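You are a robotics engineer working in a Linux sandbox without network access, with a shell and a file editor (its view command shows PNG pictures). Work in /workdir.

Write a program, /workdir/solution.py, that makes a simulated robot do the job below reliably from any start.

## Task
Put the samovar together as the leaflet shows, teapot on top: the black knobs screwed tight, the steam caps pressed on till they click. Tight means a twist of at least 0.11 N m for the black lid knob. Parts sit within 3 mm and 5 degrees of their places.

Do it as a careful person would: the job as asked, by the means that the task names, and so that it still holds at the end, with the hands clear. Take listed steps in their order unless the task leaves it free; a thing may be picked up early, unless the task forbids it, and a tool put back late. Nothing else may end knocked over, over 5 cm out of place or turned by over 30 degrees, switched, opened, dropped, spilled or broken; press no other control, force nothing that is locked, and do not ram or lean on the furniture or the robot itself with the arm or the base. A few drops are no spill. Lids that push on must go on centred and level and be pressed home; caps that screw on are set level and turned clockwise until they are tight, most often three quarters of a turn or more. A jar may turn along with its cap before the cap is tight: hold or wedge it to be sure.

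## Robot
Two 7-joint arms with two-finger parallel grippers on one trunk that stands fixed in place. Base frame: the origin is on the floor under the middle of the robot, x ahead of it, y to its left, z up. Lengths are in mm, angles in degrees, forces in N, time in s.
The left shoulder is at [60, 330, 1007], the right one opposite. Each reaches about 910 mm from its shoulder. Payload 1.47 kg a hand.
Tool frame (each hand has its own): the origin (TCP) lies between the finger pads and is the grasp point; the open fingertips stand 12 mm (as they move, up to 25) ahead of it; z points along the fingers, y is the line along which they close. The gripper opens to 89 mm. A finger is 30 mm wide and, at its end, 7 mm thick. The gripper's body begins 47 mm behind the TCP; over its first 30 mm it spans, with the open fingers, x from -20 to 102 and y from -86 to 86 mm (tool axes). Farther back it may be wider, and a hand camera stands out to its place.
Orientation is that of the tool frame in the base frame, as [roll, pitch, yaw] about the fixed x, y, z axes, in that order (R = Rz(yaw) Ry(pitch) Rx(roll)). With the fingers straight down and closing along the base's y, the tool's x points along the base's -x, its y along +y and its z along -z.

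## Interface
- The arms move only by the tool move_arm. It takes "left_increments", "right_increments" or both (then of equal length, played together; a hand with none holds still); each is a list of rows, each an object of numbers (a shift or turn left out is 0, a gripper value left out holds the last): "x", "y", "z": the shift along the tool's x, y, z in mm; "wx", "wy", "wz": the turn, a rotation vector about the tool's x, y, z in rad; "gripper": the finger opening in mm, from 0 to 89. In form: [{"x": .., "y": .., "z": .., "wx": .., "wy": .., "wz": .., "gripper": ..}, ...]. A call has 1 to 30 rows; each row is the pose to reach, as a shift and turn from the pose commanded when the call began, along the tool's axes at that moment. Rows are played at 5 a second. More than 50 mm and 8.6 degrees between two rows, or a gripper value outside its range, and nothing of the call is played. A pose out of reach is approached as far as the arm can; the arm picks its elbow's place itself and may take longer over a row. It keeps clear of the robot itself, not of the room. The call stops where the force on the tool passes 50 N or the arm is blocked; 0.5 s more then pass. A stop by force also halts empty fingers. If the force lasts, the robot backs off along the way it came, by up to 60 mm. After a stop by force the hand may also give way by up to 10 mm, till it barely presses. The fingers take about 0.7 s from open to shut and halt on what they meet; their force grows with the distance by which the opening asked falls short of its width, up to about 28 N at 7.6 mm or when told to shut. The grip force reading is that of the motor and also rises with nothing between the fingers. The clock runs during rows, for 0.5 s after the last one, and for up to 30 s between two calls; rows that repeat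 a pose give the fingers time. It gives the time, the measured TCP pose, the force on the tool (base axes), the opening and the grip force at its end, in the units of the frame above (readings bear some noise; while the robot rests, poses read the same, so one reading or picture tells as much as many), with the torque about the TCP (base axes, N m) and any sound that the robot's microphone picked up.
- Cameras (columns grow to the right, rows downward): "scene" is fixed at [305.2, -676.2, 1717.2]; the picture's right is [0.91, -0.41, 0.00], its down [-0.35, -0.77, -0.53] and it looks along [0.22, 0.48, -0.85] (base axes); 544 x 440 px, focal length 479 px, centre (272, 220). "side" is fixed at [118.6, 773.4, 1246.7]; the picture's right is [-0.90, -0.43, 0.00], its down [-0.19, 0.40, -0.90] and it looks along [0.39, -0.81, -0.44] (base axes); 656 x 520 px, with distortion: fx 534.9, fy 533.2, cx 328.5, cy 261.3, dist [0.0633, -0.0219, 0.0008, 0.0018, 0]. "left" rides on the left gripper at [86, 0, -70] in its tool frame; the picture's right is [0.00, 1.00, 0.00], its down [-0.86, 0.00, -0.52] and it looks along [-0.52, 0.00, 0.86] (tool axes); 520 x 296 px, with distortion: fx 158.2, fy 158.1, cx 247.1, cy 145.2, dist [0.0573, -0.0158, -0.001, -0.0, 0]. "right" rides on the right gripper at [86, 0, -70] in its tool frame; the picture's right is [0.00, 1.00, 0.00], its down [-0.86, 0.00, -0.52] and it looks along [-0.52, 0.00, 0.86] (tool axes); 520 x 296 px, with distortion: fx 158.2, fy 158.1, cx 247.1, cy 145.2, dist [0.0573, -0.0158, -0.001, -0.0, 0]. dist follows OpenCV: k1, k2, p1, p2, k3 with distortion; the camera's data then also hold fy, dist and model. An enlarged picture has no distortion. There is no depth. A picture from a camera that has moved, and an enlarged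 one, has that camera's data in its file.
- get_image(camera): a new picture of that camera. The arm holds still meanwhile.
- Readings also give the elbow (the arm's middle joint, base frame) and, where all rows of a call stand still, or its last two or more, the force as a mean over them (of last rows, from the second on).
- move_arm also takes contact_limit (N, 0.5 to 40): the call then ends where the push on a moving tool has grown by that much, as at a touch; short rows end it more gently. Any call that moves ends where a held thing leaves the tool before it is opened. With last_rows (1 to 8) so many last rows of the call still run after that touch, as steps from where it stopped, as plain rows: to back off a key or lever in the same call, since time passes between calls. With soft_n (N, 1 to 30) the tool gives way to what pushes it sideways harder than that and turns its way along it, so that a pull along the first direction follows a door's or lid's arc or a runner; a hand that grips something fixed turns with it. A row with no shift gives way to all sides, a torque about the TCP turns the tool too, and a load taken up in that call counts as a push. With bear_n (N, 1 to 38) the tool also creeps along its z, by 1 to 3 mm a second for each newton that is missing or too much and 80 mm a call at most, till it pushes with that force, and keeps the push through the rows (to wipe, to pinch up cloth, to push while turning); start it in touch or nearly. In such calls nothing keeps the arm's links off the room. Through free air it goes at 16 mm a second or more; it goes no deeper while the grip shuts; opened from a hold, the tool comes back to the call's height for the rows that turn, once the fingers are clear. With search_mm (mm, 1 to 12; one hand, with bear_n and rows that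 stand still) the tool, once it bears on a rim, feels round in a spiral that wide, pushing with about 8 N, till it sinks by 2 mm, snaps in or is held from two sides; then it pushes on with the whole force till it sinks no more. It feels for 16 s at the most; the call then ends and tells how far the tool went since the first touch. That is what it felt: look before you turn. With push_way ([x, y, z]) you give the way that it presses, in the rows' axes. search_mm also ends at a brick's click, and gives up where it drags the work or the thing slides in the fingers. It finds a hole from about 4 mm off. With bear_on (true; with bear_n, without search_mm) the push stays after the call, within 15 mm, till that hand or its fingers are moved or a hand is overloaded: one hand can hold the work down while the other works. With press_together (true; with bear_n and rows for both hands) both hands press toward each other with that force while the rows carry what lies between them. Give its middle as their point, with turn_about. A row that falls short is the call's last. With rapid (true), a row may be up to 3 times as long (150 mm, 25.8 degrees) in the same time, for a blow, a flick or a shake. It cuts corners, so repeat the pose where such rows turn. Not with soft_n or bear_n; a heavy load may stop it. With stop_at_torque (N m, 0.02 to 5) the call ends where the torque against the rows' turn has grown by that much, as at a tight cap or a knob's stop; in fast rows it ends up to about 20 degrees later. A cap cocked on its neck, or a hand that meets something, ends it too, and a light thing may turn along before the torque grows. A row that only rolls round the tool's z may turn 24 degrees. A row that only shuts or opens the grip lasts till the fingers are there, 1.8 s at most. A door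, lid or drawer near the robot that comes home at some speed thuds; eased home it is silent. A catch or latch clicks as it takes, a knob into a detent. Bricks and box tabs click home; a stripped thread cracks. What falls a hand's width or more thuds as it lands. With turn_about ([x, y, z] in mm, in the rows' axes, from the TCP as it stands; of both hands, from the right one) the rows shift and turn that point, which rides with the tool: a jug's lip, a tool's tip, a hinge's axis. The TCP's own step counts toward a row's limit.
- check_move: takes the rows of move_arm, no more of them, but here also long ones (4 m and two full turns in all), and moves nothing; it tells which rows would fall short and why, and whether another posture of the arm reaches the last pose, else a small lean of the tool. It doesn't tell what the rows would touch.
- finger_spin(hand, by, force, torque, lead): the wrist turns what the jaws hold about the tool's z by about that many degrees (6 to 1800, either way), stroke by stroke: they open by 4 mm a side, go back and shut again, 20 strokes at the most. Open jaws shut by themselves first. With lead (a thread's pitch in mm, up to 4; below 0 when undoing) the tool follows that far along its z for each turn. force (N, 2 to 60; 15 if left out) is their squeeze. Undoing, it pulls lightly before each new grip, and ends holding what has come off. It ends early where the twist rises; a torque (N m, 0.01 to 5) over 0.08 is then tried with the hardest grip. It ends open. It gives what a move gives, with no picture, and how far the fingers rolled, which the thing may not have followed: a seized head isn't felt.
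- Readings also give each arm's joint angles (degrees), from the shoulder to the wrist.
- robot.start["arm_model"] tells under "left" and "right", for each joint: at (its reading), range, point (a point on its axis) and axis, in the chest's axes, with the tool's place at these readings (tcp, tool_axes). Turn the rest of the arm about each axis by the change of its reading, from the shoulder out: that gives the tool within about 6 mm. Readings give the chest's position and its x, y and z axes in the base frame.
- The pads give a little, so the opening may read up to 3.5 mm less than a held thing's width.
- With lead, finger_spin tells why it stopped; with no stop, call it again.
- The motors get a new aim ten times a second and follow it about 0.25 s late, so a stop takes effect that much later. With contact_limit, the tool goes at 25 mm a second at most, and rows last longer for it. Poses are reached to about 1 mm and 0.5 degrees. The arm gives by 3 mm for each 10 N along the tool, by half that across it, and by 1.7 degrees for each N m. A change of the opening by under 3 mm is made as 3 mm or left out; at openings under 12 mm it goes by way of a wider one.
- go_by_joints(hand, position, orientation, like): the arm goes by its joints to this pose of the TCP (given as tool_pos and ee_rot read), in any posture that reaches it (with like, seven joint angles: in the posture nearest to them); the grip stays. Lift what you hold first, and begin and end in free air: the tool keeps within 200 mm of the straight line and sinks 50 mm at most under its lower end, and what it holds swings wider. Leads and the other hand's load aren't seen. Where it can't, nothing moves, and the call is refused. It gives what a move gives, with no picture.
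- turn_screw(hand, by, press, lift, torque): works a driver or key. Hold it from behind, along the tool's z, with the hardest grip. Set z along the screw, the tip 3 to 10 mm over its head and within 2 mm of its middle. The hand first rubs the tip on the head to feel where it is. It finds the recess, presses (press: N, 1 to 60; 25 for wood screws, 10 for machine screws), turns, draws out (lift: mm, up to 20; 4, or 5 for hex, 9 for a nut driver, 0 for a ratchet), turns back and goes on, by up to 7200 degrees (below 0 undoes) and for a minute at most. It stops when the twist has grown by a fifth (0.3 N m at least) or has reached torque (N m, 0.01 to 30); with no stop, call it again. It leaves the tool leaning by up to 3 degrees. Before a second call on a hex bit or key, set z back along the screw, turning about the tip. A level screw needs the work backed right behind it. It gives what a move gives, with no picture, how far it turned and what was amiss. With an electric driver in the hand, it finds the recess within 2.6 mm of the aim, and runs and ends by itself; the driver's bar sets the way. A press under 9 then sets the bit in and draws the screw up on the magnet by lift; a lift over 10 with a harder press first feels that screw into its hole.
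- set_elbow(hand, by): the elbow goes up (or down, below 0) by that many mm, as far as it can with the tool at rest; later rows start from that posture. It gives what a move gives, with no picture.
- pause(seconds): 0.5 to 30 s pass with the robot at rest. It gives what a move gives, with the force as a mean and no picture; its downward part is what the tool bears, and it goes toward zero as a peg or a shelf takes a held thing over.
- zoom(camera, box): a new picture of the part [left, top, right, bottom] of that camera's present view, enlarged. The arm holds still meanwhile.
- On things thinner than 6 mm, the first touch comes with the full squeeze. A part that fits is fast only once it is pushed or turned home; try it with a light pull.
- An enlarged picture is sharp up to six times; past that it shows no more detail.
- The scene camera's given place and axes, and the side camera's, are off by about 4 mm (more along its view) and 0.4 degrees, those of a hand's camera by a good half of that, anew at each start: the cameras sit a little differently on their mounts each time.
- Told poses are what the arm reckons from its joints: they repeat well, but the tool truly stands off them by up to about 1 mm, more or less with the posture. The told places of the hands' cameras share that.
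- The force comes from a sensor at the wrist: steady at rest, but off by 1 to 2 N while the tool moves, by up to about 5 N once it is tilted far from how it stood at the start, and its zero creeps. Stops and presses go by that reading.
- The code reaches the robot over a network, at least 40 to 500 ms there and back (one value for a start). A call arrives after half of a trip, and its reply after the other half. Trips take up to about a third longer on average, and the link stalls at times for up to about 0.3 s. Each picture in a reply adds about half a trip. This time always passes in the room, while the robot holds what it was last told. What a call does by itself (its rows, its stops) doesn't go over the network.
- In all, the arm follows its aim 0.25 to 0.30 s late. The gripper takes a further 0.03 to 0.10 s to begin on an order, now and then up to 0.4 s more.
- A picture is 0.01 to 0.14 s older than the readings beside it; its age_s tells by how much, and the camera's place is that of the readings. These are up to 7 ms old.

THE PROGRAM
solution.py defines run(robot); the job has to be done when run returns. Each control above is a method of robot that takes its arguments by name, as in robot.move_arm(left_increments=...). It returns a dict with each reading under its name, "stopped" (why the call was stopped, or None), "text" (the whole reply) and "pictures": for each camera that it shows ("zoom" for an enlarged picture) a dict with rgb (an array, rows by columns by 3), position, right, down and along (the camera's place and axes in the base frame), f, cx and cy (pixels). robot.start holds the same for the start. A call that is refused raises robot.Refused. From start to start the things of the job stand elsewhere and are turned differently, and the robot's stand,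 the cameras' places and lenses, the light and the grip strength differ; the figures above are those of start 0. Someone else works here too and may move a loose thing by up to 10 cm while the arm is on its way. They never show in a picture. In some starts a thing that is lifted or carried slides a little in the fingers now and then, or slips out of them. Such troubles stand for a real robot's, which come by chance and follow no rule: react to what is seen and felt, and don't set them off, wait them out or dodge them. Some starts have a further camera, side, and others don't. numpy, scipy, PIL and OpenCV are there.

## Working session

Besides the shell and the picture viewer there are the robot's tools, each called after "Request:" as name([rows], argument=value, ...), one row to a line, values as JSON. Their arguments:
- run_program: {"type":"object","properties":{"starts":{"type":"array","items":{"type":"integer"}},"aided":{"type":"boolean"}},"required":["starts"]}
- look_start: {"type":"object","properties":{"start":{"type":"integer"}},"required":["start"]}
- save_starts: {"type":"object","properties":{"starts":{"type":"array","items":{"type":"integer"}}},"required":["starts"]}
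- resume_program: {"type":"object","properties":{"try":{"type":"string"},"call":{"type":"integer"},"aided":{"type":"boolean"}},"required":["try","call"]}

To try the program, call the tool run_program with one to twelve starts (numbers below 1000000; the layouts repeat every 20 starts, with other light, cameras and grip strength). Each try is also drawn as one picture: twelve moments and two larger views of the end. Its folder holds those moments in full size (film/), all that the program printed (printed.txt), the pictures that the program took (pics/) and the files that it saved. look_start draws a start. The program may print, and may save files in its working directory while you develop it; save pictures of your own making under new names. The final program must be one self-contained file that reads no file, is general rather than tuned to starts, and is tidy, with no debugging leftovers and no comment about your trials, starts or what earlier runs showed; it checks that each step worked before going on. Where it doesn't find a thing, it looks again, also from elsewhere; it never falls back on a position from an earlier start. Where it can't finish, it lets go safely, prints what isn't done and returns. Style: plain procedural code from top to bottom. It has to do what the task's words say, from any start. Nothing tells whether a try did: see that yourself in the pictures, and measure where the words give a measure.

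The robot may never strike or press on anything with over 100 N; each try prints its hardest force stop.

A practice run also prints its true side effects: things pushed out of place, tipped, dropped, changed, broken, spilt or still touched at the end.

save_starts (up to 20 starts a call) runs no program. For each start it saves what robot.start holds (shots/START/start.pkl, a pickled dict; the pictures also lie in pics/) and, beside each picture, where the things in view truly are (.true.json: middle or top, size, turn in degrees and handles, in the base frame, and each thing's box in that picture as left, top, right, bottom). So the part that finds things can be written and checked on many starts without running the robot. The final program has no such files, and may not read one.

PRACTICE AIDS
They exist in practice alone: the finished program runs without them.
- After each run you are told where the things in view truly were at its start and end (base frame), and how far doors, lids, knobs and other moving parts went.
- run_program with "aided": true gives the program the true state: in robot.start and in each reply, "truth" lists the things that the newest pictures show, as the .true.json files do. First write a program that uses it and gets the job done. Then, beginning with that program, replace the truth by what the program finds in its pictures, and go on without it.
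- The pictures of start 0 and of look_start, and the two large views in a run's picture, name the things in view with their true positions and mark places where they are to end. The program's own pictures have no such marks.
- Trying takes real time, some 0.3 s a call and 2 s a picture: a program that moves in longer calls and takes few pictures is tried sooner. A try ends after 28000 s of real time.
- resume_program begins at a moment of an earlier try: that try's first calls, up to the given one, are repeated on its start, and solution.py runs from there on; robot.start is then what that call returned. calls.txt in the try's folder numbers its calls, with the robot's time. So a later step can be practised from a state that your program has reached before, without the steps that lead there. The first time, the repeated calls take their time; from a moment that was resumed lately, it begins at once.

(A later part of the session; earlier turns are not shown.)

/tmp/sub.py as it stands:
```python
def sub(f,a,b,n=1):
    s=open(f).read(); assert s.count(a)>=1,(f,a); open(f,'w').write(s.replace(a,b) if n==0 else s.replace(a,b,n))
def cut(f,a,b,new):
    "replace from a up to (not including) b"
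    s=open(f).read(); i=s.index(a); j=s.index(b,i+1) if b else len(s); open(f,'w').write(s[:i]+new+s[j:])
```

```bash
cd /workdir && cat dev/h_work.py dev/i_fasten.py dev/y_job.py
```

```text
# ---------------------------------------------------------------- taking and putting

NUDGES = ((0, 0), (0, 0), (0, 1), (0, -1), (1, 0), (-1, 0), (1.4, 1.4), (-1.4, -1.4), (1.4, -1.4), (-1.4, 1.4))


def spin_freedom(thing):
    return 0 if SYMMETRY[thing.name] == ROUND and lean(thing.pose) < 10 else 4


def locate(arm, thing):
    """Look closely at a thing that is about to be taken and correct its pose. Tells whether it was there."""
    view = look_at(arm, place(thing.pose, CLOUDS[thing.name]), 16)
    freedom = (2, 2, 4, 2, 2) if thing.seated else (6, 6, 0.3, 0, 0)
    pose, share = fit(view, SHAPES[thing.name], thing.pose, (*freedom, spin_freedom(thing)), screens(arm, thing), 14)
    there = share > (0.55 if thing.seated else 0.45)
    if there:
        thing.pose = pose
    return there


def check_hold(arm):
    """See how the load sits between the fingers. Tells whether it could be made out there."""
    name, pose = arm.load.name, arm.pose @ arm.hold
    view = look_at(arm, place(pose, CLOUDS[name]), 12)
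    about = arm.pose @ shift(*place(arm.hold, arm.grip.contact))
    best, best_share = pose, 0.38
    for swing in (0, 8, -8, 18, -18):
        guess = about @ turn(y=swing) @ inverse(about) @ pose
        found, share = fit(view, SHAPES[name], guess, (2, 0.5, 2, 0.7, 4, 2), screens(arm, arm.load), 9, about)
        if share > best_share:
            best, best_share = found, share
        if share > 0.58:
            break
    arm.hold = inverse(arm.pose) @ best
    return best is not pose


def confirm_hold(arm):
    if not check_hold(arm):
        raise Trouble("it is not in the fingers as it should be")


def take(move):
    """Go to a thing and close the fingers on it."""
    def miss(reason):
        arm.shunned.append(arm.aim)
        thing.missing, thing.seated = True, False
        raise Trouble(reason)

    arm, thing, grip = move.arm, move.thing, move.grip
    thing.pose, arm.grip = move.end if thing.seated else move.start, grip
    if wound(arm):
        park(arm)
    travel(arm, thing.pose @ grip.over, grip.wide)
    if not locate(arm, thing):
        miss("it is not where it was")
    arm.way_out = [thing.pose @ grip.near, thing.pose @ grip.over]
    glide(arm, *arm.way_out[::-1])
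    if play(arm, [thing.pose @ grip.pose] * 2, contact_limit=3)["stopped"]:
        miss("the fingers met something")
    fingers(arm, 0)
    if not -5 < arm.opening - grip.width < 2:
        miss("the fingers did not close on it")
    arm.hold = inverse(arm.pose) @ thing.pose
    arm.hold[1, 3] -= place(arm.hold, grip.contact)[1]


def lift(arm, thing, offset):
    arm.load, thing.seated, arm.way_out = thing, False, [shift(*offset) @ arm.aim]
    glide(arm, *arm.way_out)
    confirm_hold(arm)


def let_go(arm):
    """Open the fingers and draw the hand back."""
    if arm.load:
        arm.load.pose, arm.load = arm.pose @ arm.hold, None
    arm.way_out = [backed(arm.aim, length(arm.grip.near[:3, 3] - arm.grip.pose[:3, 3]) + 25)]
    fingers(arm, arm.grip.slack)
    glide(arm, *arm.way_out)


def set_down(arm, pose):
    """Put the load on the table."""
    thing = arm.load
    travel(arm, raised(pose, 22) @ inverse(arm.hold))
    check_hold(arm)
    glide(arm, raised(pose, 10) @ inverse(arm.hold))
    play(arm, [raised(pose, -8) @ inverse(arm.hold)], 5, contact_limit=2)
    let_go(arm)
    upright = shift(*thing.pose[:3, 3]) @ turn(z=bearing(thing.pose[:3, 0]))
    thing.pose = resting(thing.name, upright if lean(thing.pose) < 20 else thing.pose)


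def sight(arm, goal):
    """Look at the parts that are to take the load and correct their poses. Gives the correction."""
    guides = [thing for thing in cell.things if thing.fitted and thing.name in goal.guides]
    about = shift(*goal.mouth)
    solids = [item for thing in guides for item in posed(SHAPES[thing.name], inverse(about) @ thing.pose)]
    view = look_at(arm, place(about, ring(goal.span, 0, 10)), 6)
    spin = 3 if "lid" in goal.guides else 1 if goal.name == "pan" else 0
    poses = [about @ turn(z=angle) for angle in ((0, -2.5, 2.5, -5) if spin > 1 else (0,))]
    pose, share = best_fit(view, solids, poses, (2, 2, 0.6, 0, 0, spin), screens(arm, *guides), 5)
    if share < 0.35:
        raise Trouble("the samovar is not where it was")
    drift = pose @ inverse(about)
    for thing in cell.things:
        if thing.fitted and (thing.name in goal.guides or "boiler" in goal.guides):
            thing.pose = raised(drift @ thing.pose, goal.mouth[2] - pose[2, 3])
    goal.mouth = np.r_[pose[:2, 3], goal.mouth[2]]
    return drift


def inward(goal, seat):
    """A small shift from a seat toward the chimney's axis, so that the play of stacked parts does not add up."""
    if not goal.play:
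        return np.zeros(2)
    offset = np.mean([fitted(name).pose[:2, 3] for name in ("tube", "lid", "crown")], axis=0) - seat[:2, 3]
    return offset * min(0.6, goal.play / max(length(offset), 1e-6))


def slide_home(arm, goal, seat):
    """Line the load up before its seat and slide it in; where it catches, look again and try a little to the side.
    Gives the seat as it was seen."""
    def tool(distance, aside=(0, 0)):
        across = np.column_stack([AHEAD, np.cross(goal.way, AHEAD)]) @ (aside + inward(goal, seat))
        return shift(*across) @ drawn_out(goal, seat, distance) @ inverse(arm.hold)

    def shortfall():
        return ((arm.pose @ arm.hold)[:3, 3] - seat[:3, 3]) @ goal.way

    height, cell.heard = seat[2, 3], ""
    travel(arm, peeking(goal, tool(goal.entry + 15)))
    for nudge in NUDGES:
        seat = sight(arm, goal) @ raised(seat, height - seat[2, 3])
        if goal.peek:
            glide(arm, tool(goal.entry + 15))
        confirm_hold(arm)
        arm.way_out = [tool(goal.entry + 15, nudge)]
        glide(arm, tool(goal.entry + 8, nudge), tool(goal.entry + 3, nudge))
        for force in (4, 8):
            play(arm, [tool(-goal.beyond, nudge)], 8, contact_limit=force)
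            if arm.opening < 3:
                raise Trouble("it left the fingers")
            if not -1.5 < shortfall() < goal.near:
                check_hold(arm)
            if shortfall() < goal.near or "snap" in cell.heard:
                return seat
            if shortfall() > goal.entry - 4:
                break
        clear = drawn_out(goal, arm.aim, goal.entry + 15 - shortfall())
        glide(arm, clear, peeking(goal, clear))
    raise Trouble("it does not slide home")


def seen_pose(arm, thing):
    """How a part that has been let go sits in its seat."""
    view = look_at(arm, place(thing.pose, CLOUDS[thing.name]))
    freedom = (2, 2, 1.5, 1, 1, spin_freedom(thing))
    pose, share = fit(view, SHAPES[thing.name], thing.pose, freedom, screens(arm, thing), 5)
    if share < 0.4:
        raise Trouble("it is not to be seen in its seat")
    return pose


def inspect(arm, thing):
    error = difference(thing.pose, seen_pose(arm, thing))
    if length(error[:2]) > 3.5 or abs(error[2]) > 2.5 or length(error[3:]) > 4:
        raise Trouble("it does not sit right")
    thing.pose = moved(thing.pose, error * [1, 1, 0, 0, 0, 1])


# ---------------------------------------------------------------- screwing and pressing

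TIGHT = 0.16
PITCH = 1.0


def swing_room(arm, point, sense):
    """How far the hand can swing round a knob one way before the fingers get near the chimney."""
    cloud = np.vstack([place(thing.pose, surface(SHAPES[thing.name], 2)) for thing in others() if thing.fitted])
    near = cloud[np.linalg.norm(cloud - point, axis=1) < 110]
    balls = np.column_stack([near, np.zeros(len(near))])
    for angle in range(4, 68, 4):
        poses = [raised(swung(arm.aim, point, sense * angle), height) for height in (0, -3)]
        if any(strain(arm, pose) == np.inf or arm_gap(arm, pose, opening, balls) < 2
               for pose in poses for opening in (arm.grip.width, arm.grip.slack)):
            break
    return sense * (angle - 4)


def screw_tight(arm):
    """Turn the knob in the fingers clockwise, stroke by stroke, until the wrist feels that it is tight."""
    def stroke(start, end, press):
        angles = np.linspace(start, end, int(abs(end - start) / 8) + 2)[1:]
        depths = press + (turned + (start - angles).clip(0)) * PITCH / 360
        return [swung(raised(middle, -depth), point, each) for each, depth in zip(angles, depths)]

    def twist():
        return arm.torque[2] + np.cross(arm.pose[:3, 3] - point, arm.force)[2] / 1000

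    middle, point = arm.pose, (arm.pose @ arm.hold)[:3, 3]
    first, last = swing_room(arm, point, 1), swing_room(arm, point, -1)
    angle, turned, careful, unloaded = 0.0, 0.0, 0, twist()
    while turned < 1500 and first - last > 10:
        if angle - last < 2:
            fingers(arm, arm.grip.slack)
            glide(arm, *stroke(angle, first, 0))
            angle, unloaded = first, twist()
            fingers(arm, 0)
            if abs(arm.opening - arm.grip.width) > 4:
                raise Trouble("it left the fingers")
        if careful > 0:
            play(arm, stroke(angle, angle - 3, 0) * 2)
            careful -= 1
        elif play(arm, stroke(angle, last, 0.4), stop_at_torque=0.06)["stopped"]:
            careful = 3
        now = difference(middle, arm.pose)[5]
        angle, turned = now, turned + angle - now
        if twist() - unloaded >= TIGHT:
            return
        if twist() - unloaded > 0.05:
            careful = 3
    raise Trouble("it does not get tight")


def square_lid(arm, goal):
    """Tightening a knob turns the lid a little: lead it back by that knob."""
    lid = fitted("lid")
    for _ in range(4):
        fingers(arm, arm.grip.slack)
        sight(arm, goal)
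        angle = np.clip(wrap(bearing(cell.boiler.pose[:3, 0]) - bearing(lid.pose[:3, 0]), 180), -6, 6)
        if abs(angle) < 1.2:
            return
        back = swung(np.eye(4), lid.pose[:3, 3], angle)
        fingers(arm, 0)
        play(arm, [back @ arm.aim] * 3, contact_limit=10)
        for thing in cell.things:
            if thing.fitted and thing.name in goal.guides:
                thing.pose = back @ thing.pose


def fasten_knob(arm, knob, goal):
    screw_tight(arm)
    knob.fitted = True
    try:
        square_lid(arm, goal)
    finally:
        knob.fitted = False


def fasten_cap(arm, cap, goal):
    """Press the cap in the fingers until it clicks; failing that, press it with the shut fingertips."""
    for depth in (9, 14):
        if "snap" not in cell.heard:
            play(arm, [raised(cap.pose, -depth) @ inverse(arm.hold)], 1.5, contact_limit=24)
            play(arm, [raised(arm.pose, 1)])
    if "snap" not in cell.heard:
        let_go(arm)
        top = place(cap.pose, (0, 0, HEIGHTS["cap"]))
        touch = shift(*top - place(arm.aim, (0, 0, fingertip(0)))) @ arm.aim
        glide(arm, raised(touch, 16), opening=0)
        play(arm, [raised(touch, -12)], 2, contact_limit=26)
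        glide(arm, raised(touch, 8))
    if "snap" not in cell.heard and seen_pose(arm, cap)[2, 3] > cap.pose[2, 3] + 1.5:
        raise Trouble("it does not click")


def fasten_pan(arm, pan, goal):
    """The boiler gives way easily: let the pan settle, see how far it really is in, and push it on."""
    for _ in range(4):
        fingers(arm, arm.grip.slack)
        sight(arm, goal)
        pan.pose = goal_of(goal.step).pose
        short = (seen_pose(arm, pan)[:3, 3] - pan.pose[:3, 3]) @ goal.way
        if short < 1:
            return
        fingers(arm, 0)
        play(arm, [drawn_out(goal, arm.aim, -short - 1.5)] * 2, contact_limit=5)


# ---------------------------------------------------------------- the job

def step(name, host, seat, entry, guides, mouth, span, side=None, way=UP, peek=0, near=4, beyond=6, play=0,
         fasten=None):
    """A step of the leaflet: a part goes on its host. Places and directions are in the host's frame.

    seat, entry, way: where it ends, how far it slides to get there, and the way back out
    guides, mouth, span: the parts that lead it in, and where and how widely to look at those
    side, peek: the side for the camera, and how far to move on to see past the part
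    near, beyond, play: how near to its seat it has to get, how far past that to aim, how far it may be set aside
    fasten: what makes it fast there
    """
    return SimpleNamespace(**locals())


ON_LID, CHIMNEY = ("lid", "knob", "cap"), ("tube", "basket")
LEAFLET = [
    step("plug", "boiler", TAP_AT @ shift(z=75.6) @ turn(z=90), 24, ("boiler",), (-108, 0, 95), 30, side=180),
    step("pan", "boiler", shift(0, -34.4, 13.2) @ turn(z=-90), 84, ("boiler",), (0, -53, 22), 40, way=(0, -1, 0),
         near=8, beyond=1, fasten=fasten_pan),
    step("tube", "boiler", shift(z=70), 105, ("boiler",), (0, 0, 140), 50),
    step("basket", "tube", shift(z=45), 100, ("tube",), (0, 0, 145), 30),
    step("lid", "boiler", shift(z=168), 59, CHIMNEY, (0, 0, 227), 28, peek=75, near=3),
    *[step("knob", "lid", stud @ shift(z=10.5), 11, ON_LID, (0, 0, 15), 66, bearing(stud[:2, 3]), near=7,
           fasten=fasten_knob) for stud in STUDS],
    *[step("cap", "lid", vent @ shift(z=10.5), 9, ON_LID, (0, 0, 15), 66, bearing(vent[:2, 3]), near=7,
           fasten=fasten_cap) for vent in VENTS],
    step("crown", "lid", shift(z=30), 29, CHIMNEY, (0, 0, 55), 28, peek=35),
    step("teapot", "crown", shift(z=36) @ turn(z=90), 14, ("crown",), (0, 0, 45), 45, play=0.8),
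    step("strainer", "teapot", shift(z=29), 34, ("teapot",), (0, 0, 55), 42, play=0.9),
    step("teapot lid", "strainer", shift(z=37), 7, ("teapot", "strainer"), (0, 0, 35), 42, near=3.5,
         play=0.5),
]
# The order in which things are looked for: those that are easy to tell apart come first.
THINGS = ("leaflet", "boiler", "lid", "teapot", "tube", "crown", "pan", "basket", "strainer", "teapot lid", "ring",
          "plug", "knob", "knob", "cap", "cap")
MISHAPS = 6


def loose(name):
    """A part of that name that is still to be fitted; upright ones first."""
    parts = [thing for thing in accounted() if thing.name == name and not thing.fitted]
    if not parts:
        raise Trouble("it is not to be found")
    return min(parts, key=lambda thing: lean(thing.pose) > 10)


def goal_of(task):
    """A step in the base frame."""
    host = fitted(task.host).pose
    goal = SimpleNamespace(step=task, **vars(task))
    goal.pose, goal.mouth, goal.way = host @ task.seat, place(host, task.mouth), host[:3, :3] @ task.way
    if task.name == "lid":
        goal.pose[:2, 3] = goal.mouth[:2] = fitted("tube").pose[:2, 3]
    if task.name == "teapot":
        goal.pose[:3, :3] = (cell.boiler.pose @ task.seat)[:3, :3]
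    if task.side is not None:
        goal.side = task.side + bearing(host[:3, 0])
    return goal


def relay(move):
    """Take a part from one place on the table to another."""
    arm, thing = move.arm, move.thing
    take(move)
    lift(arm, thing, 30 * UP)
    set_down(arm, move.end)
    if lean(move.start) > 10:
        examine(thing, True)


def mount_part(move):
    """Put a part in its seat, fasten it and check it. One that is there already is fastened or seated anew."""
    arm, thing, goal = move.arm, move.thing, move.goal
    take(move)
    if not (thing.seated and goal.fasten):
        lift(arm, thing, goal.way * (goal.entry + 15) if thing.seated else 30 * UP)
        seat = slide_home(arm, goal, move.end)
        move.end = raised(seat, move.end[2, 3] - seat[2, 3])
    thing.pose, thing.seated, arm.load, arm.way_out = move.end, True, None, [backed(arm.aim, 40)]
    if goal.fasten:
        goal.fasten(arm, thing, goal)
    let_go(arm)
    inspect(arm, thing)
    thing.fitted = True


def free_hand(move):
    """Back the working hand out of where it is, put back what it still holds, and park it."""
    arm = cell.working
    if arm is None:
        return
    order("pause", seconds=1)
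    if arm.load and arm.opening < 3:
        arm.load.missing, arm.load = True, None
    if arm.way_out:
        if not arm.load and 3 < arm.opening < arm.grip.slack - 2:
            fingers(arm, arm.grip.slack)
        if play(arm, arm.way_out, contact_limit=12)["stopped"] and arm.load:
            arm.load.seated = True
            let_go(arm)
    if arm.load:
        set_down(arm, move.start)
    park(arm)


def recover(move):
    """After a mishap see where everything is now. A part that is nowhere on the table may be in its seat."""
    free_hand(move)
    if not (move and move.thing.seated):
        search()
    if move and move.thing.missing and move.goal.host:
        move.thing.missing, move.thing.seated = False, True


def do_step(task):
    """Bring a part to its place, through whatever goes wrong on the way. Tells whether it got there."""
    move, mishaps, upset = None, 0, False
    for _ in range(3 * MISHAPS):
        try:
            if upset:
                recover(move)
                upset = False
            if not (move and move.thing.seated):
                move = next_move(loose(task.name), goal_of(task))
            if move.goal.host:
                mount_part(move)
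                return True
            relay(move)
        except Trouble as trouble:
            print(f"Trouble with the {PARTS[task.name].title}: {trouble}")
            mishaps, upset = mishaps + 1, True
            if mishaps > MISHAPS:
                break
    give_up(move)
    return False


def give_up(move):
    """Put down what is held; where that fails, lower it until it touches something and let go there."""
    def lower():
        play(arm, [raised(arm.pose, cell.table - arm.pose[2, 3])], contact_limit=3)
        let_go(arm)

    arm = cell.working
    if not succeeds(lambda: free_hand(move), 1) and arm.load:
        succeeds(lower, 1)


def set_up(robot):
    start = robot.start
    cell.robot, cell.working, cell.table, cell.heard = robot, None, TABLE_HEIGHT, ""
    cell.things = [SimpleNamespace(name=name, pose=None, missing=True, seated=False, fitted=name == "boiler")
                   for name in THINGS]
    cell.leaflet, cell.boiler = cell.things[:2]
    cell.arms = {hand: SimpleNamespace(hand=hand, side=side, load=None, way_out=None, shunned=[])
                 for hand, side in (("left", 1), ("right", -1))}
    note(start)
    for hand, arm in cell.arms.items():
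        arm.shoulder = np.array(start["chest position"]) + start["arm_model"][hand]["point"][0]
        arm.aim, arm.lens = arm.pose, start["pictures"][hand]
        arm.mount = inverse(arm.pose) @ camera_pose(arm.lens)


def succeeds(action, times):
    """Try something up to so many times. Tells whether it worked."""
    for _ in range(times):
        try:
            action()
            return True
        except Trouble as trouble:
            print(f"Trouble: {trouble}")
    return False


def assemble(robot):
    set_up(robot)
    left = list(LEAFLET)
    if succeeds(get_bearings, 3):
        while left and do_step(left[0]):
            left.pop(0)
    succeeds(lambda: cell.working and park(cell.working), 2)
    if left:
        print("Not done: " + ", ".join(PARTS[task.name].title for task in left))
    else:
        print("Done: the samovar is put together.")
```

```bash
cd /workdir && cat dev/f_look.py; cat build.sh show.sh; cat test/m7.py test/m9.py; ls /tmp/sub.py
```

```text
# ---------------------------------------------------------------- looking

SPINS = (0, 45, -45)
# Each view of the boiler: the turn from the arm's heading, the slant, the distance and the tool's tilt.
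BOILER_VIEWS = ((-145, 50, 230, -30), (-100, 5, 200, 30), (-50, 35, 230, -20), (0, 0, 200, 35), (45, 10, 290, 0),
                (95, 45, 230, -25), (140, 0, 200, 25))


def camera_pose(picture):
    pose = shift(*picture["position"])
    pose[:3, :3] = np.column_stack([picture["right"], picture["down"], picture["along"]])
    pose[:3, :3] = Rotation.from_matrix(pose[:3, :3]).as_matrix()
    return pose


def hand_solids(arm):
    return [block("grey", box[0:2], box[2:4], box[4:6], arm.pose) for box in hand_boxes(arm.opening)[:9]]


def zoomed(arm, box):
    picture = cell.robot.zoom(camera=arm.hand, box=[int(round(edge)) for edge in box])["pictures"]["zoom"]
    return dict(picture, arm=arm, tool=arm.pose, camera=arm.pose @ arm.mount, hand=hand_solids(arm))


def look_at(arm, points, margin=12.0):
    """An enlarged picture from a hand's camera that takes in the points."""
    whole = dict(arm.lens, camera=arm.pose @ arm.mount)
    pixels, depth = project(whole, points)
    size = np.array(whole["rgb"].shape[1::-1], float)
    border = margin * whole["f"] / max(np.median(depth), 50)
    low, high = (pixels.min(0) - border).clip(0, size), (pixels.max(0) + border).clip(0, size)
    half = size / 2 * np.clip(((high - low) / size).max(), 1 / 6, 0.9)
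    middle = ((low + high) / 2).clip(half, size - half)
    return zoomed(arm, (*(middle - half), *(middle + half)))


def screens(arm, *without):
    """What may stand between a hand's camera and the things that it looks at."""
    result = hand_solids(arm)
    for thing in others(*without):
        if not thing.missing:
            result += posed(SHAPES[thing.name], arm.pose @ arm.hold if thing is arm.load else thing.pose)
    return result


def viewpoint(point, azimuth, slant, distance, tilt=0.0):
    """The tool pose whose camera sees a point from an azimuth, slanted off the vertical."""
    eye = shift(*point) @ turn(z=azimuth) @ turn(y=slant) @ shift(z=distance)
    return shift(*eye[:3, 3]) @ downward(azimuth, tilt) @ shift(-86, 0, 70)


def cheapest(options, further, patience=5):
    """Of (cost, item) pairs the best one, once further(item) -> (cost, result) is added."""
    best = np.inf, None
    for cost, item in sorted(options, key=lambda option: option[0]):
        if cost >= best[0] or patience == 0:
            break
        more, result = further(item)
        patience -= more < np.inf
        if cost + more < best[0]:
            best = cost + more, result
    return best


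def overlook(arm, point, height, spin, slant=0):
    """Bring a hand's camera to look down on a point, about as asked. Tells whether there was room for that."""
    azimuth, balls, options = bearing(point - arm.shoulder) + spin, scenery(), []
    for rise, angle in product((0, 50, 100), range(-40, 36, 5)):
        pose = viewpoint(point, azimuth, angle, (height + rise) / np.cos(np.radians(angle)), 15 - angle)
        options.append((strain(arm, pose) + abs(abs(angle) - slant) / 6 + rise / 10, pose))
    pose = cheapest(options, lambda pose: (0 if free_gap(arm, pose, WIDEST, balls) > 20 else np.inf, pose))[1]
    if pose is not None:
        travel(arm, pose, WIDEST)
    return pose is not None


def survey(spin):
    """Pictures of the whole table from above; each hand takes its own half."""
    views = []
    for arm in sorted(cell.arms.values(), key=lambda arm: arm is not cell.working):
        for back, out in ((445, 150), (145, 150), (220, 450), (445, 450)):
            point = np.array([cell.top[1, 0] - back, cell.top[:, 1].mean() + arm.side * out, cell.table])
            if overlook(arm, point, 430, spin, 15 if spin else 0):
                views.append(zoomed(arm, (arm.lens["cx"] - 147, 0, arm.lens["cx"] + 147, 167)))
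    return views


def accounted(*without):
    return [thing for thing in others(*without) if not thing.missing]


def look_for(thing, views, fallen=False):
    """Find a thing in the views and note its pose; what is fitted to the boiler has gone along with that."""
    riders = [other for other in others() if thing is cell.boiler and other.fitted and other is not thing]
    hints = [] if thing.missing else [thing.pose]
    pose = find(thing.name, views, accounted(thing, *riders), fallen and thing.name in PARTS, hints)
    thing.missing = pose is None
    if pose is not None:
        for rider in riders:
            rider.pose = pose @ inverse(thing.pose) @ rider.pose
        thing.pose = pose


def examine(thing, fallen):
    """Look at a part closely from two sides, to settle how it lies."""
    cloud = place(thing.pose, CLOUDS[thing.name])
    arm = cell.arms["left" if cloud[:, 1].mean() > 0 else "right"]
    views = [look_at(arm, cloud, 35) for spin in (-45, 45) if overlook(arm, cloud.mean(0), 200, spin, 30)]
    if views:
        look_for(thing, views, fallen)


def take_stock(views, fallen):
    """See whether the things on the table are where they were, and find those that are not."""
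    for thing in accounted():
        if thing is cell.boiler or not (thing.fitted or thing.seated):
            known = accounted(thing)
            thing.missing = not judge(scenes_of(views, known), thing.name, thing.pose, 3, known)[1]
    sought = [thing for thing in cell.things if thing.missing]
    for thing in sought:
        look_for(thing, views, fallen)
    for thing in sought:
        if not thing.missing and thing.name in PARTS and (fallen or thing.name in ("lid", "teapot")):
            examine(thing, fallen)


def search(spins=SPINS):
    """Look over the table, if need be from other sides too, until every thing is accounted for."""
    views = []
    for spin in spins:
        views += survey(spin)
        take_stock(views, True)
        if not any(thing.missing for thing in cell.things if thing.name in PARTS):
            return


def calibrate(arm):
    """Look at the boiler from all sides to learn how the hand's camera sits, and where the boiler is."""
    boiler, views, balls = cell.boiler, [], scenery()
    middle = place(boiler.pose, [0, 0, 165])
    heading = bearing(middle - arm.shoulder)
    for offset in (0, 15):
        for spin, slant, distance, tilt in BOILER_VIEWS:
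            poses = [viewpoint(middle, heading + spin + offset, slant - lack, distance, tilt * scale + lack)
                     for scale in (1, 0.6, 0.2) for lack in (0, 12, -12, 24, -24, 36)]
            poses = [pose for pose in poses if strain(arm, pose) < 30 and free_gap(arm, pose, WIDEST, balls) > 20]
            if poses:
                travel(arm, poses[0], WIDEST)
                views.append(look_at(arm, place(boiler.pose, CLOUDS["boiler"][CLOUDS["boiler"][:, 2] > 60]), 5))
        correction, pose, share = fit_mount(views, boiler.pose)
        if len(views) > 4 and share > 0.66:
            break
    if share < 0.45:
        raise Trouble(f"the {arm.hand} camera did not get a good look at the boiler")
    arm.mount, boiler.pose, cell.table = arm.mount @ correction, pose, pose[2, 3]


def get_bearings():
    """Find the table, the leaflet and the boiler, set the cameras right by the boiler, then find the parts."""
    views = [dict(arm.lens, arm=arm, camera=camera_pose(arm.lens)) for arm in cell.arms.values()]
    for view in views:
        view["arm"].tint = table_tint([view])
    measure_table(views)
    park(cell.arms["right"])
    views = []
    for spin in SPINS:
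        views += survey(spin)
        for arm in cell.arms.values():
            arm.tint = table_tint([view for view in views if view["arm"] is arm])
        measure_table(views)
        for thing in cell.leaflet, cell.boiler:
            look_for(thing, views)
        if len(accounted()) == 2:
            break
    if cell.boiler.missing:
        raise Trouble("the boiler is not to be found")
    for arm in sorted(cell.arms.values(), key=lambda arm: arm is not cell.working):
        calibrate(arm)
    cell.leaflet.missing = True
    take_stock([dict(view, camera=view["tool"] @ view["arm"].mount) for view in views], False)
    if any(thing.missing for thing in cell.things):
        search(SPINS[1:])
#!/bin/bash
# build.sh [dev main]: with a dev main, the hooks are added
cd /workdir
if [ -n "$1" ]; then cat dev/[a-y]_*.py dev/tools.py dev/hooks.py "$1" > solution.py; else cat dev/[a-z]_*.py > solution.py; fi
python -m py_compile solution.py && wc -l solution.py
#!/bin/bash
# show.sh run [from-pattern [to-pattern]]
f=$(ls -d /workdir/runs/$1*)/log.txt
sed -n "/${2:-.}/,/${3:-NEVERMATCH}/p" $f | grep -v "move_arm.* {} p" | cut -c1-${W:-200}
import traceback
FROM=None
def run(robot):
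    robot=Proxy(robot); DEV.t0=time.time()
    try:
        if FROM:
            global get_bearings,set_up,LEAFLET
            load_state(robot,FROM[0]); get_bearings=lambda:None; set_up=lambda r:None; del LEAFLET[:FROM[1]]
        assemble(robot); print('real %.0f'%(time.time()-DEV.t0))
    except Exception as e: open('error.txt','w').write(traceback.format_exc()); print('ERROR',repr(e)[:200])
    pickle.dump(DEV.views,open('views.pkl','wb')); pickle.dump(DEV.joints,open('joints.pkl','wb'))
# drop test: lets some parts go in mid-carry, to exercise the recovery
import traceback
_sh=slide_home
def slide_home(arm,goal,seat):
    if DEV.drops.get(goal.name):
        DEV.drops[goal.name]-=1
        route=free_route(arm,peeking(goal,drawn_out(goal,seat,goal.entry+15)@inverse(arm.hold)),arm.opening)
        ok=[i for i,p in enumerate(route) if length((p@arm.hold)[:2,3]-cell.boiler.pose[:2,3])>125] or [0]
        k=ok[int(DEV.rng.uniform(.3,1)*len(ok))]; arm.way_out=None
        if k>1: glide(arm,*route[:k-1])
        tip=lambda p: p@turn(y=DEV.tip)
        DEV.tip=DEV.rng.choice([-16,16]) if strain(arm,route[k]@turn(y=16))+strain(arm,route[k]@turn(y=-16))<60 and route[k][2,3]>cell.table+HEIGHTS[goal.name]+50 else 0
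        glide(arm,tip(route[k])); print('  DROP',goal.name,desc(arm.pose@arm.hold))
        arm.load.missing,arm.load=True,None
        fingers(arm,89); fingers(arm,0)
        raise Trouble('test drop')
    return _sh(arm,goal,seat)
def run(robot):
    robot=Proxy(robot); DEV.t0=time.time()
    DEV.rng=np.random.default_rng(int(robot.start['pictures']['left']['rgb'].sum()))
    names=['plug','tube','basket','knob','cap','crown','strainer','teapot lid','teapot','lid','pan']
    DEV.drops={str(n):1 for n in DEV.rng.choice(names,5,replace=False,p=np.array([3,2,2,3,3,3,3,3,2,1,1])/26)}; print('drops',DEV.drops)
    try:
        assemble(robot); print('real %.0f'%(time.time()-DEV.t0))
    except Exception as e: open('error.txt','w').write(traceback.format_exc()); print('ERROR',repr(e)[:200])
    pickle.dump(DEV.views,open('views.pkl','wb')); pickle.dump(DEV.joints,open('joints.pkl','wb'))
/tmp/sub.py
```

```bash
cd /workdir && cat dev/hooks.py | head -90; ls runs | tail -22
```

```text
# ---- development hooks
import os,builtins
LOG=open('log.txt','w',buffering=1)
def print(*a):
    builtins.print(*a,file=LOG)
    if str(a[0]).startswith(('ERROR','Not done','Trouble','Done')): builtins.print(str(a[0])[:110],*a[1:])
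DEV=SimpleNamespace(joints=[],n=0,calls=0,views=[],truth=[],label='')
STD={'stopped','text','pictures','truth','time_s','chest position','chest axes'}
class Proxy:
    def __init__(s,r): s.r=r; s.start=r.start; s.Refused=r.Refused
    def __getattr__(s,name):
        f=getattr(s.r,name)
        def g(**kw):
            r=f(**kw); DEV.calls+=1; DEV.last=r
            if r.get('truth') is not None and name in('zoom','get_image'): DEV.truth=r['truth']
            if 'left_tool_pos' in r:
                h='left' if 'left_increments' in kw or kw.get('hand')=='left' else 'right' if 'right_increments' in kw or kw.get('hand')=='right' else (cell.working.hand if cell.working else 'left')
                DEV.joints.append((DEV.calls,name,h,r[h+'_tool_pos'],r[h+'_ee_rot'],r[h+'_joint angles'],r[h+'_elbow'],r['time_s']))
                rows=kw.get(h+'_increments',[]); opt={k:v for k,v in kw.items() if 'incr' not in k}
                extra={k:v for k,v in r.items() if k not in STD and not k.startswith(('head pan','left_','right_','left j','right j','stopped in'))}
                if name!='zoom' and set(opt)-{'stop_at_torque'} or r['stopped'] or extra or name!='move_arm' and name!='zoom':
                    print(f"    #{DEV.calls} t{r['time_s']:.0f} {name} {h} n{len(rows)} {opt} p{r[h+'_tool_pos']} F{r.get(h+'_mean force',r[h+'_contact_force'])} T{r[h+'_torque']} o{r[h+'_opening']} g{r[h+'_grip_force']}",(r['stopped'] or '').split('; the commanded')[0].replace('the force on the tool changed by as much as was asked','touch')[:200],extra or '')
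            return r
        return g
_fit=fit; _bf=best_fit
def strip(view): return {k:v for k,v in view.items() if k not in('slopes','edge maps','kinds','arm')}|{'hand name':view['arm'].hand,'tint':view['arm'].tint}
def log_fit(who,view,solids,pose,p,share,screens):
    DEV.n+=1; d=difference(pose,p)
    print(f"  fit{DEV.n} #{DEV.calls} {who} {DEV.label} share {share:.2f} d{d} -> {desc(p)}")
    overlay(view,[(solids,p,screens)],1,f"{DEV.n} {who} {DEV.label} {share:.2f}").save(f'fit{DEV.n:03d}.jpg',quality=88)
    DEV.views.append((DEV.n,who,DEV.label,strip(view),pose,p,cell.working.pose if cell.working else None))
def fit(view,solids,pose,freedom,screens=(),search=0.0,about=None):
    p,share=_fit(view,solids,pose,freedom,screens,search,about)
    who=sys._getframe(1).f_code.co_name
    if who not in('fit_mount','<listcomp>','<genexpr>'): log_fit(who,view,solids,pose,p,share,screens)
    return p,share
def best_fit(view,solids,poses,*a):
    p,share=_bf(view,solids,poses,*a); log_fit(sys._getframe(1).f_code.co_name,view,solids,poses[0],p,share,a[1]); return p,share
_lf=look_for
def look_for(thing,views,fallen=False):
    t=time.time(); _lf(thing,views,fallen); print('  look_for',thing.name,len(views),fallen,'NONE' if thing.missing else desc(thing.pose)+' L%.0f'%lean(thing.pose),'%.0fs'%(time.time()-t))
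    if len(views)<3 and views:
        DEV.n+=1; sheet([overlay(v,[] if thing.missing else [(SHAPES[thing.name],thing.pose)],1,f'{DEV.n} examine') for v in views],f'fit{DEV.n:03d}.jpg')
        DEV.views.append((DEV.n,'examine',thing.name,[strip(v) for v in views],thing.pose,[(t.name,t.pose) for t in accounted(thing)],cell.top))
_ts=take_stock
def take_stock(views,fallen):
    before=[(t.name,t.pose,t.missing,t.fitted,t.seated) for t in cell.things]
    _ts(views,fallen); DEV.n+=1; print(f'  stock{DEV.n} #{DEV.calls} missing',[t.name for t in cell.things if t.missing])
    sheet([overlay(v,[(SHAPES[t.name],t.pose) for t in accounted()],1) for v in views[-8:]],f'fit{DEV.n:03d}.jpg',1570)
    DEV.views.append((DEV.n,'stock',fallen,[strip(v) for v in views],before,cell.top,None))
_take=take
def take(move):
    DEV.label=move.thing.name; print('STEP',move.thing.name,'final' if move.goal.host else 'relay','seated'*move.thing.seated,move.arm.hand,desc(move.start@move.grip.pose),desc(move.end@move.grip.pose),move.arm.joints.round(),'real %.0f'%(time.time()-DEV.t0))
    _take(move)
_ds=do_step
def do_step(task):
    i=[t is task for t in LEAFLET].index(True); save_state(i); r=_ds(task); show_truth(task.name); return r
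_rec=recover
def recover(move):
    print('  recover #%d'%DEV.calls); _rec(move)
_st=screw_tight
def screw_tight(arm):
    n=DEV.calls; _st(arm); print('  tight after',DEV.calls-n,'calls',arm.torque,arm.force)
def save_state(tag):
    st={k:v for k,v in vars(cell).items() if k!='robot'}
    pickle.dump((st,DEV.calls),open(f'state_{tag}.pkl','wb')); print(f'  == state {tag} at call {DEV.calls}')
def load_state(robot,path):
    st,DEV.calls=pickle.load(open(path,'rb')); vars(cell).update(st); cell.robot=robot; cell.heard=''; note(robot.start)
def show_truth(*names):
    for t in DEV.truth:
        if NAMES.get(t['name']) in names: print('     truth',NAMES[t['name']],t['centre'],'yaw',t['yaw'],'tilt',t['tilt'],t['foot_top_z'])
_fm=fit_mount
def fit_mount(views,boiler):
    m,p,s=_fm(views,boiler); print('  fit_mount',len(views),'views share %.2f'%s,difference(np.eye(4),m),desc(p))
    DEV.views.append((0,'mount','',[strip(view) for view in views],m,p,None))
    return m,p,s
019_start53
020_start42
020_start43
020_start44
020_start45
020_start46
020_start47
020_start48
020_start50
020_start51
020_start52
020_start54
020_start55
021_start54
022_start56
022_start57
022_start58
022_start59
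022_start60
022_start61
022_start63
022_start66
```

```bash
cd /workdir && grep -n "DROP\|Trouble" runs/022_start57/log.txt | cut -c1-170 | head -40; grep -n "DROP\|Trouble" runs/022_start63/log.txt | cut -c1-170 | head -40
```

```text
31:  DROP plug [245.5 50.8 808.7 | az 142.8 lean 15.8]
32:Trouble with the tap plug: test drop
77:  DROP tube [509.9 133.7 986.9 | az 5.9 lean 16.0]
79:Trouble with the fire tube: test drop
112:Trouble with the fire tube: stopped in row 2 (left hand): the held thing left the tool
116:Trouble with the fire tube: the left hand fell short
120:Trouble with the fire tube: stopped in row 2 (left hand): the force on the tool passed its limit at 53 N (the readings are from after the stop)
124:Trouble with the fire tube: the left hand fell short
181:Trouble with the charcoal basket: stopped in row 6 (left hand): the held thing left the tool
327:Trouble with the lid knob: it is not where it was
575:  DROP crown [375.1 203.8 923.0 | az -109.3 lean 16.2]
578:Trouble with the teapot crown: test drop
665:Trouble with the teapot crown: stopped in row 8 (left hand): the held thing left the tool
843:Trouble with the teapot crown: stopped in row 6 (left hand): the held thing left the tool
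30:  DROP plug [385.6 -193.8 839.6 | az 73.5 lean 16.0]
32:Trouble with the tap plug: test drop
73:  DROP pan [495.0 -193.4 753.4 | az -89.9 lean 0.2]
74:Trouble with the ash pan: test drop
170:  DROP crown [392.8 214.0 856.9 | az 5.0 lean 16.1]
172:Trouble with the teapot crown: test drop
192:Trouble with the teapot crown: stopped in row 2 (left hand): the held thing left the tool
211:Trouble with the teapot crown: stopped in row 5 (left hand): the held thing left the tool
240:Trouble with the tea strainer: stopped in row 3 (right hand): the held thing left the tool
260:  DROP teapot lid [339.2 -125.7 918.1 | az -9.3 lean 21.8]
262:Trouble with the teapot lid: test drop
290:Trouble with the teapot lid: the right hand fell short
295:Trouble with the teapot lid: the right hand fell short
299:Trouble with the teapot lid: the right hand fell short
303:Trouble with the teapot lid: the right hand fell short
307:Trouble with the teapot lid: the right hand fell short
311:Trouble with the teapot lid: the right hand fell short
314:Trouble: the right hand fell short
316:Trouble: the right hand fell short
318:Trouble: the right hand fell short
```

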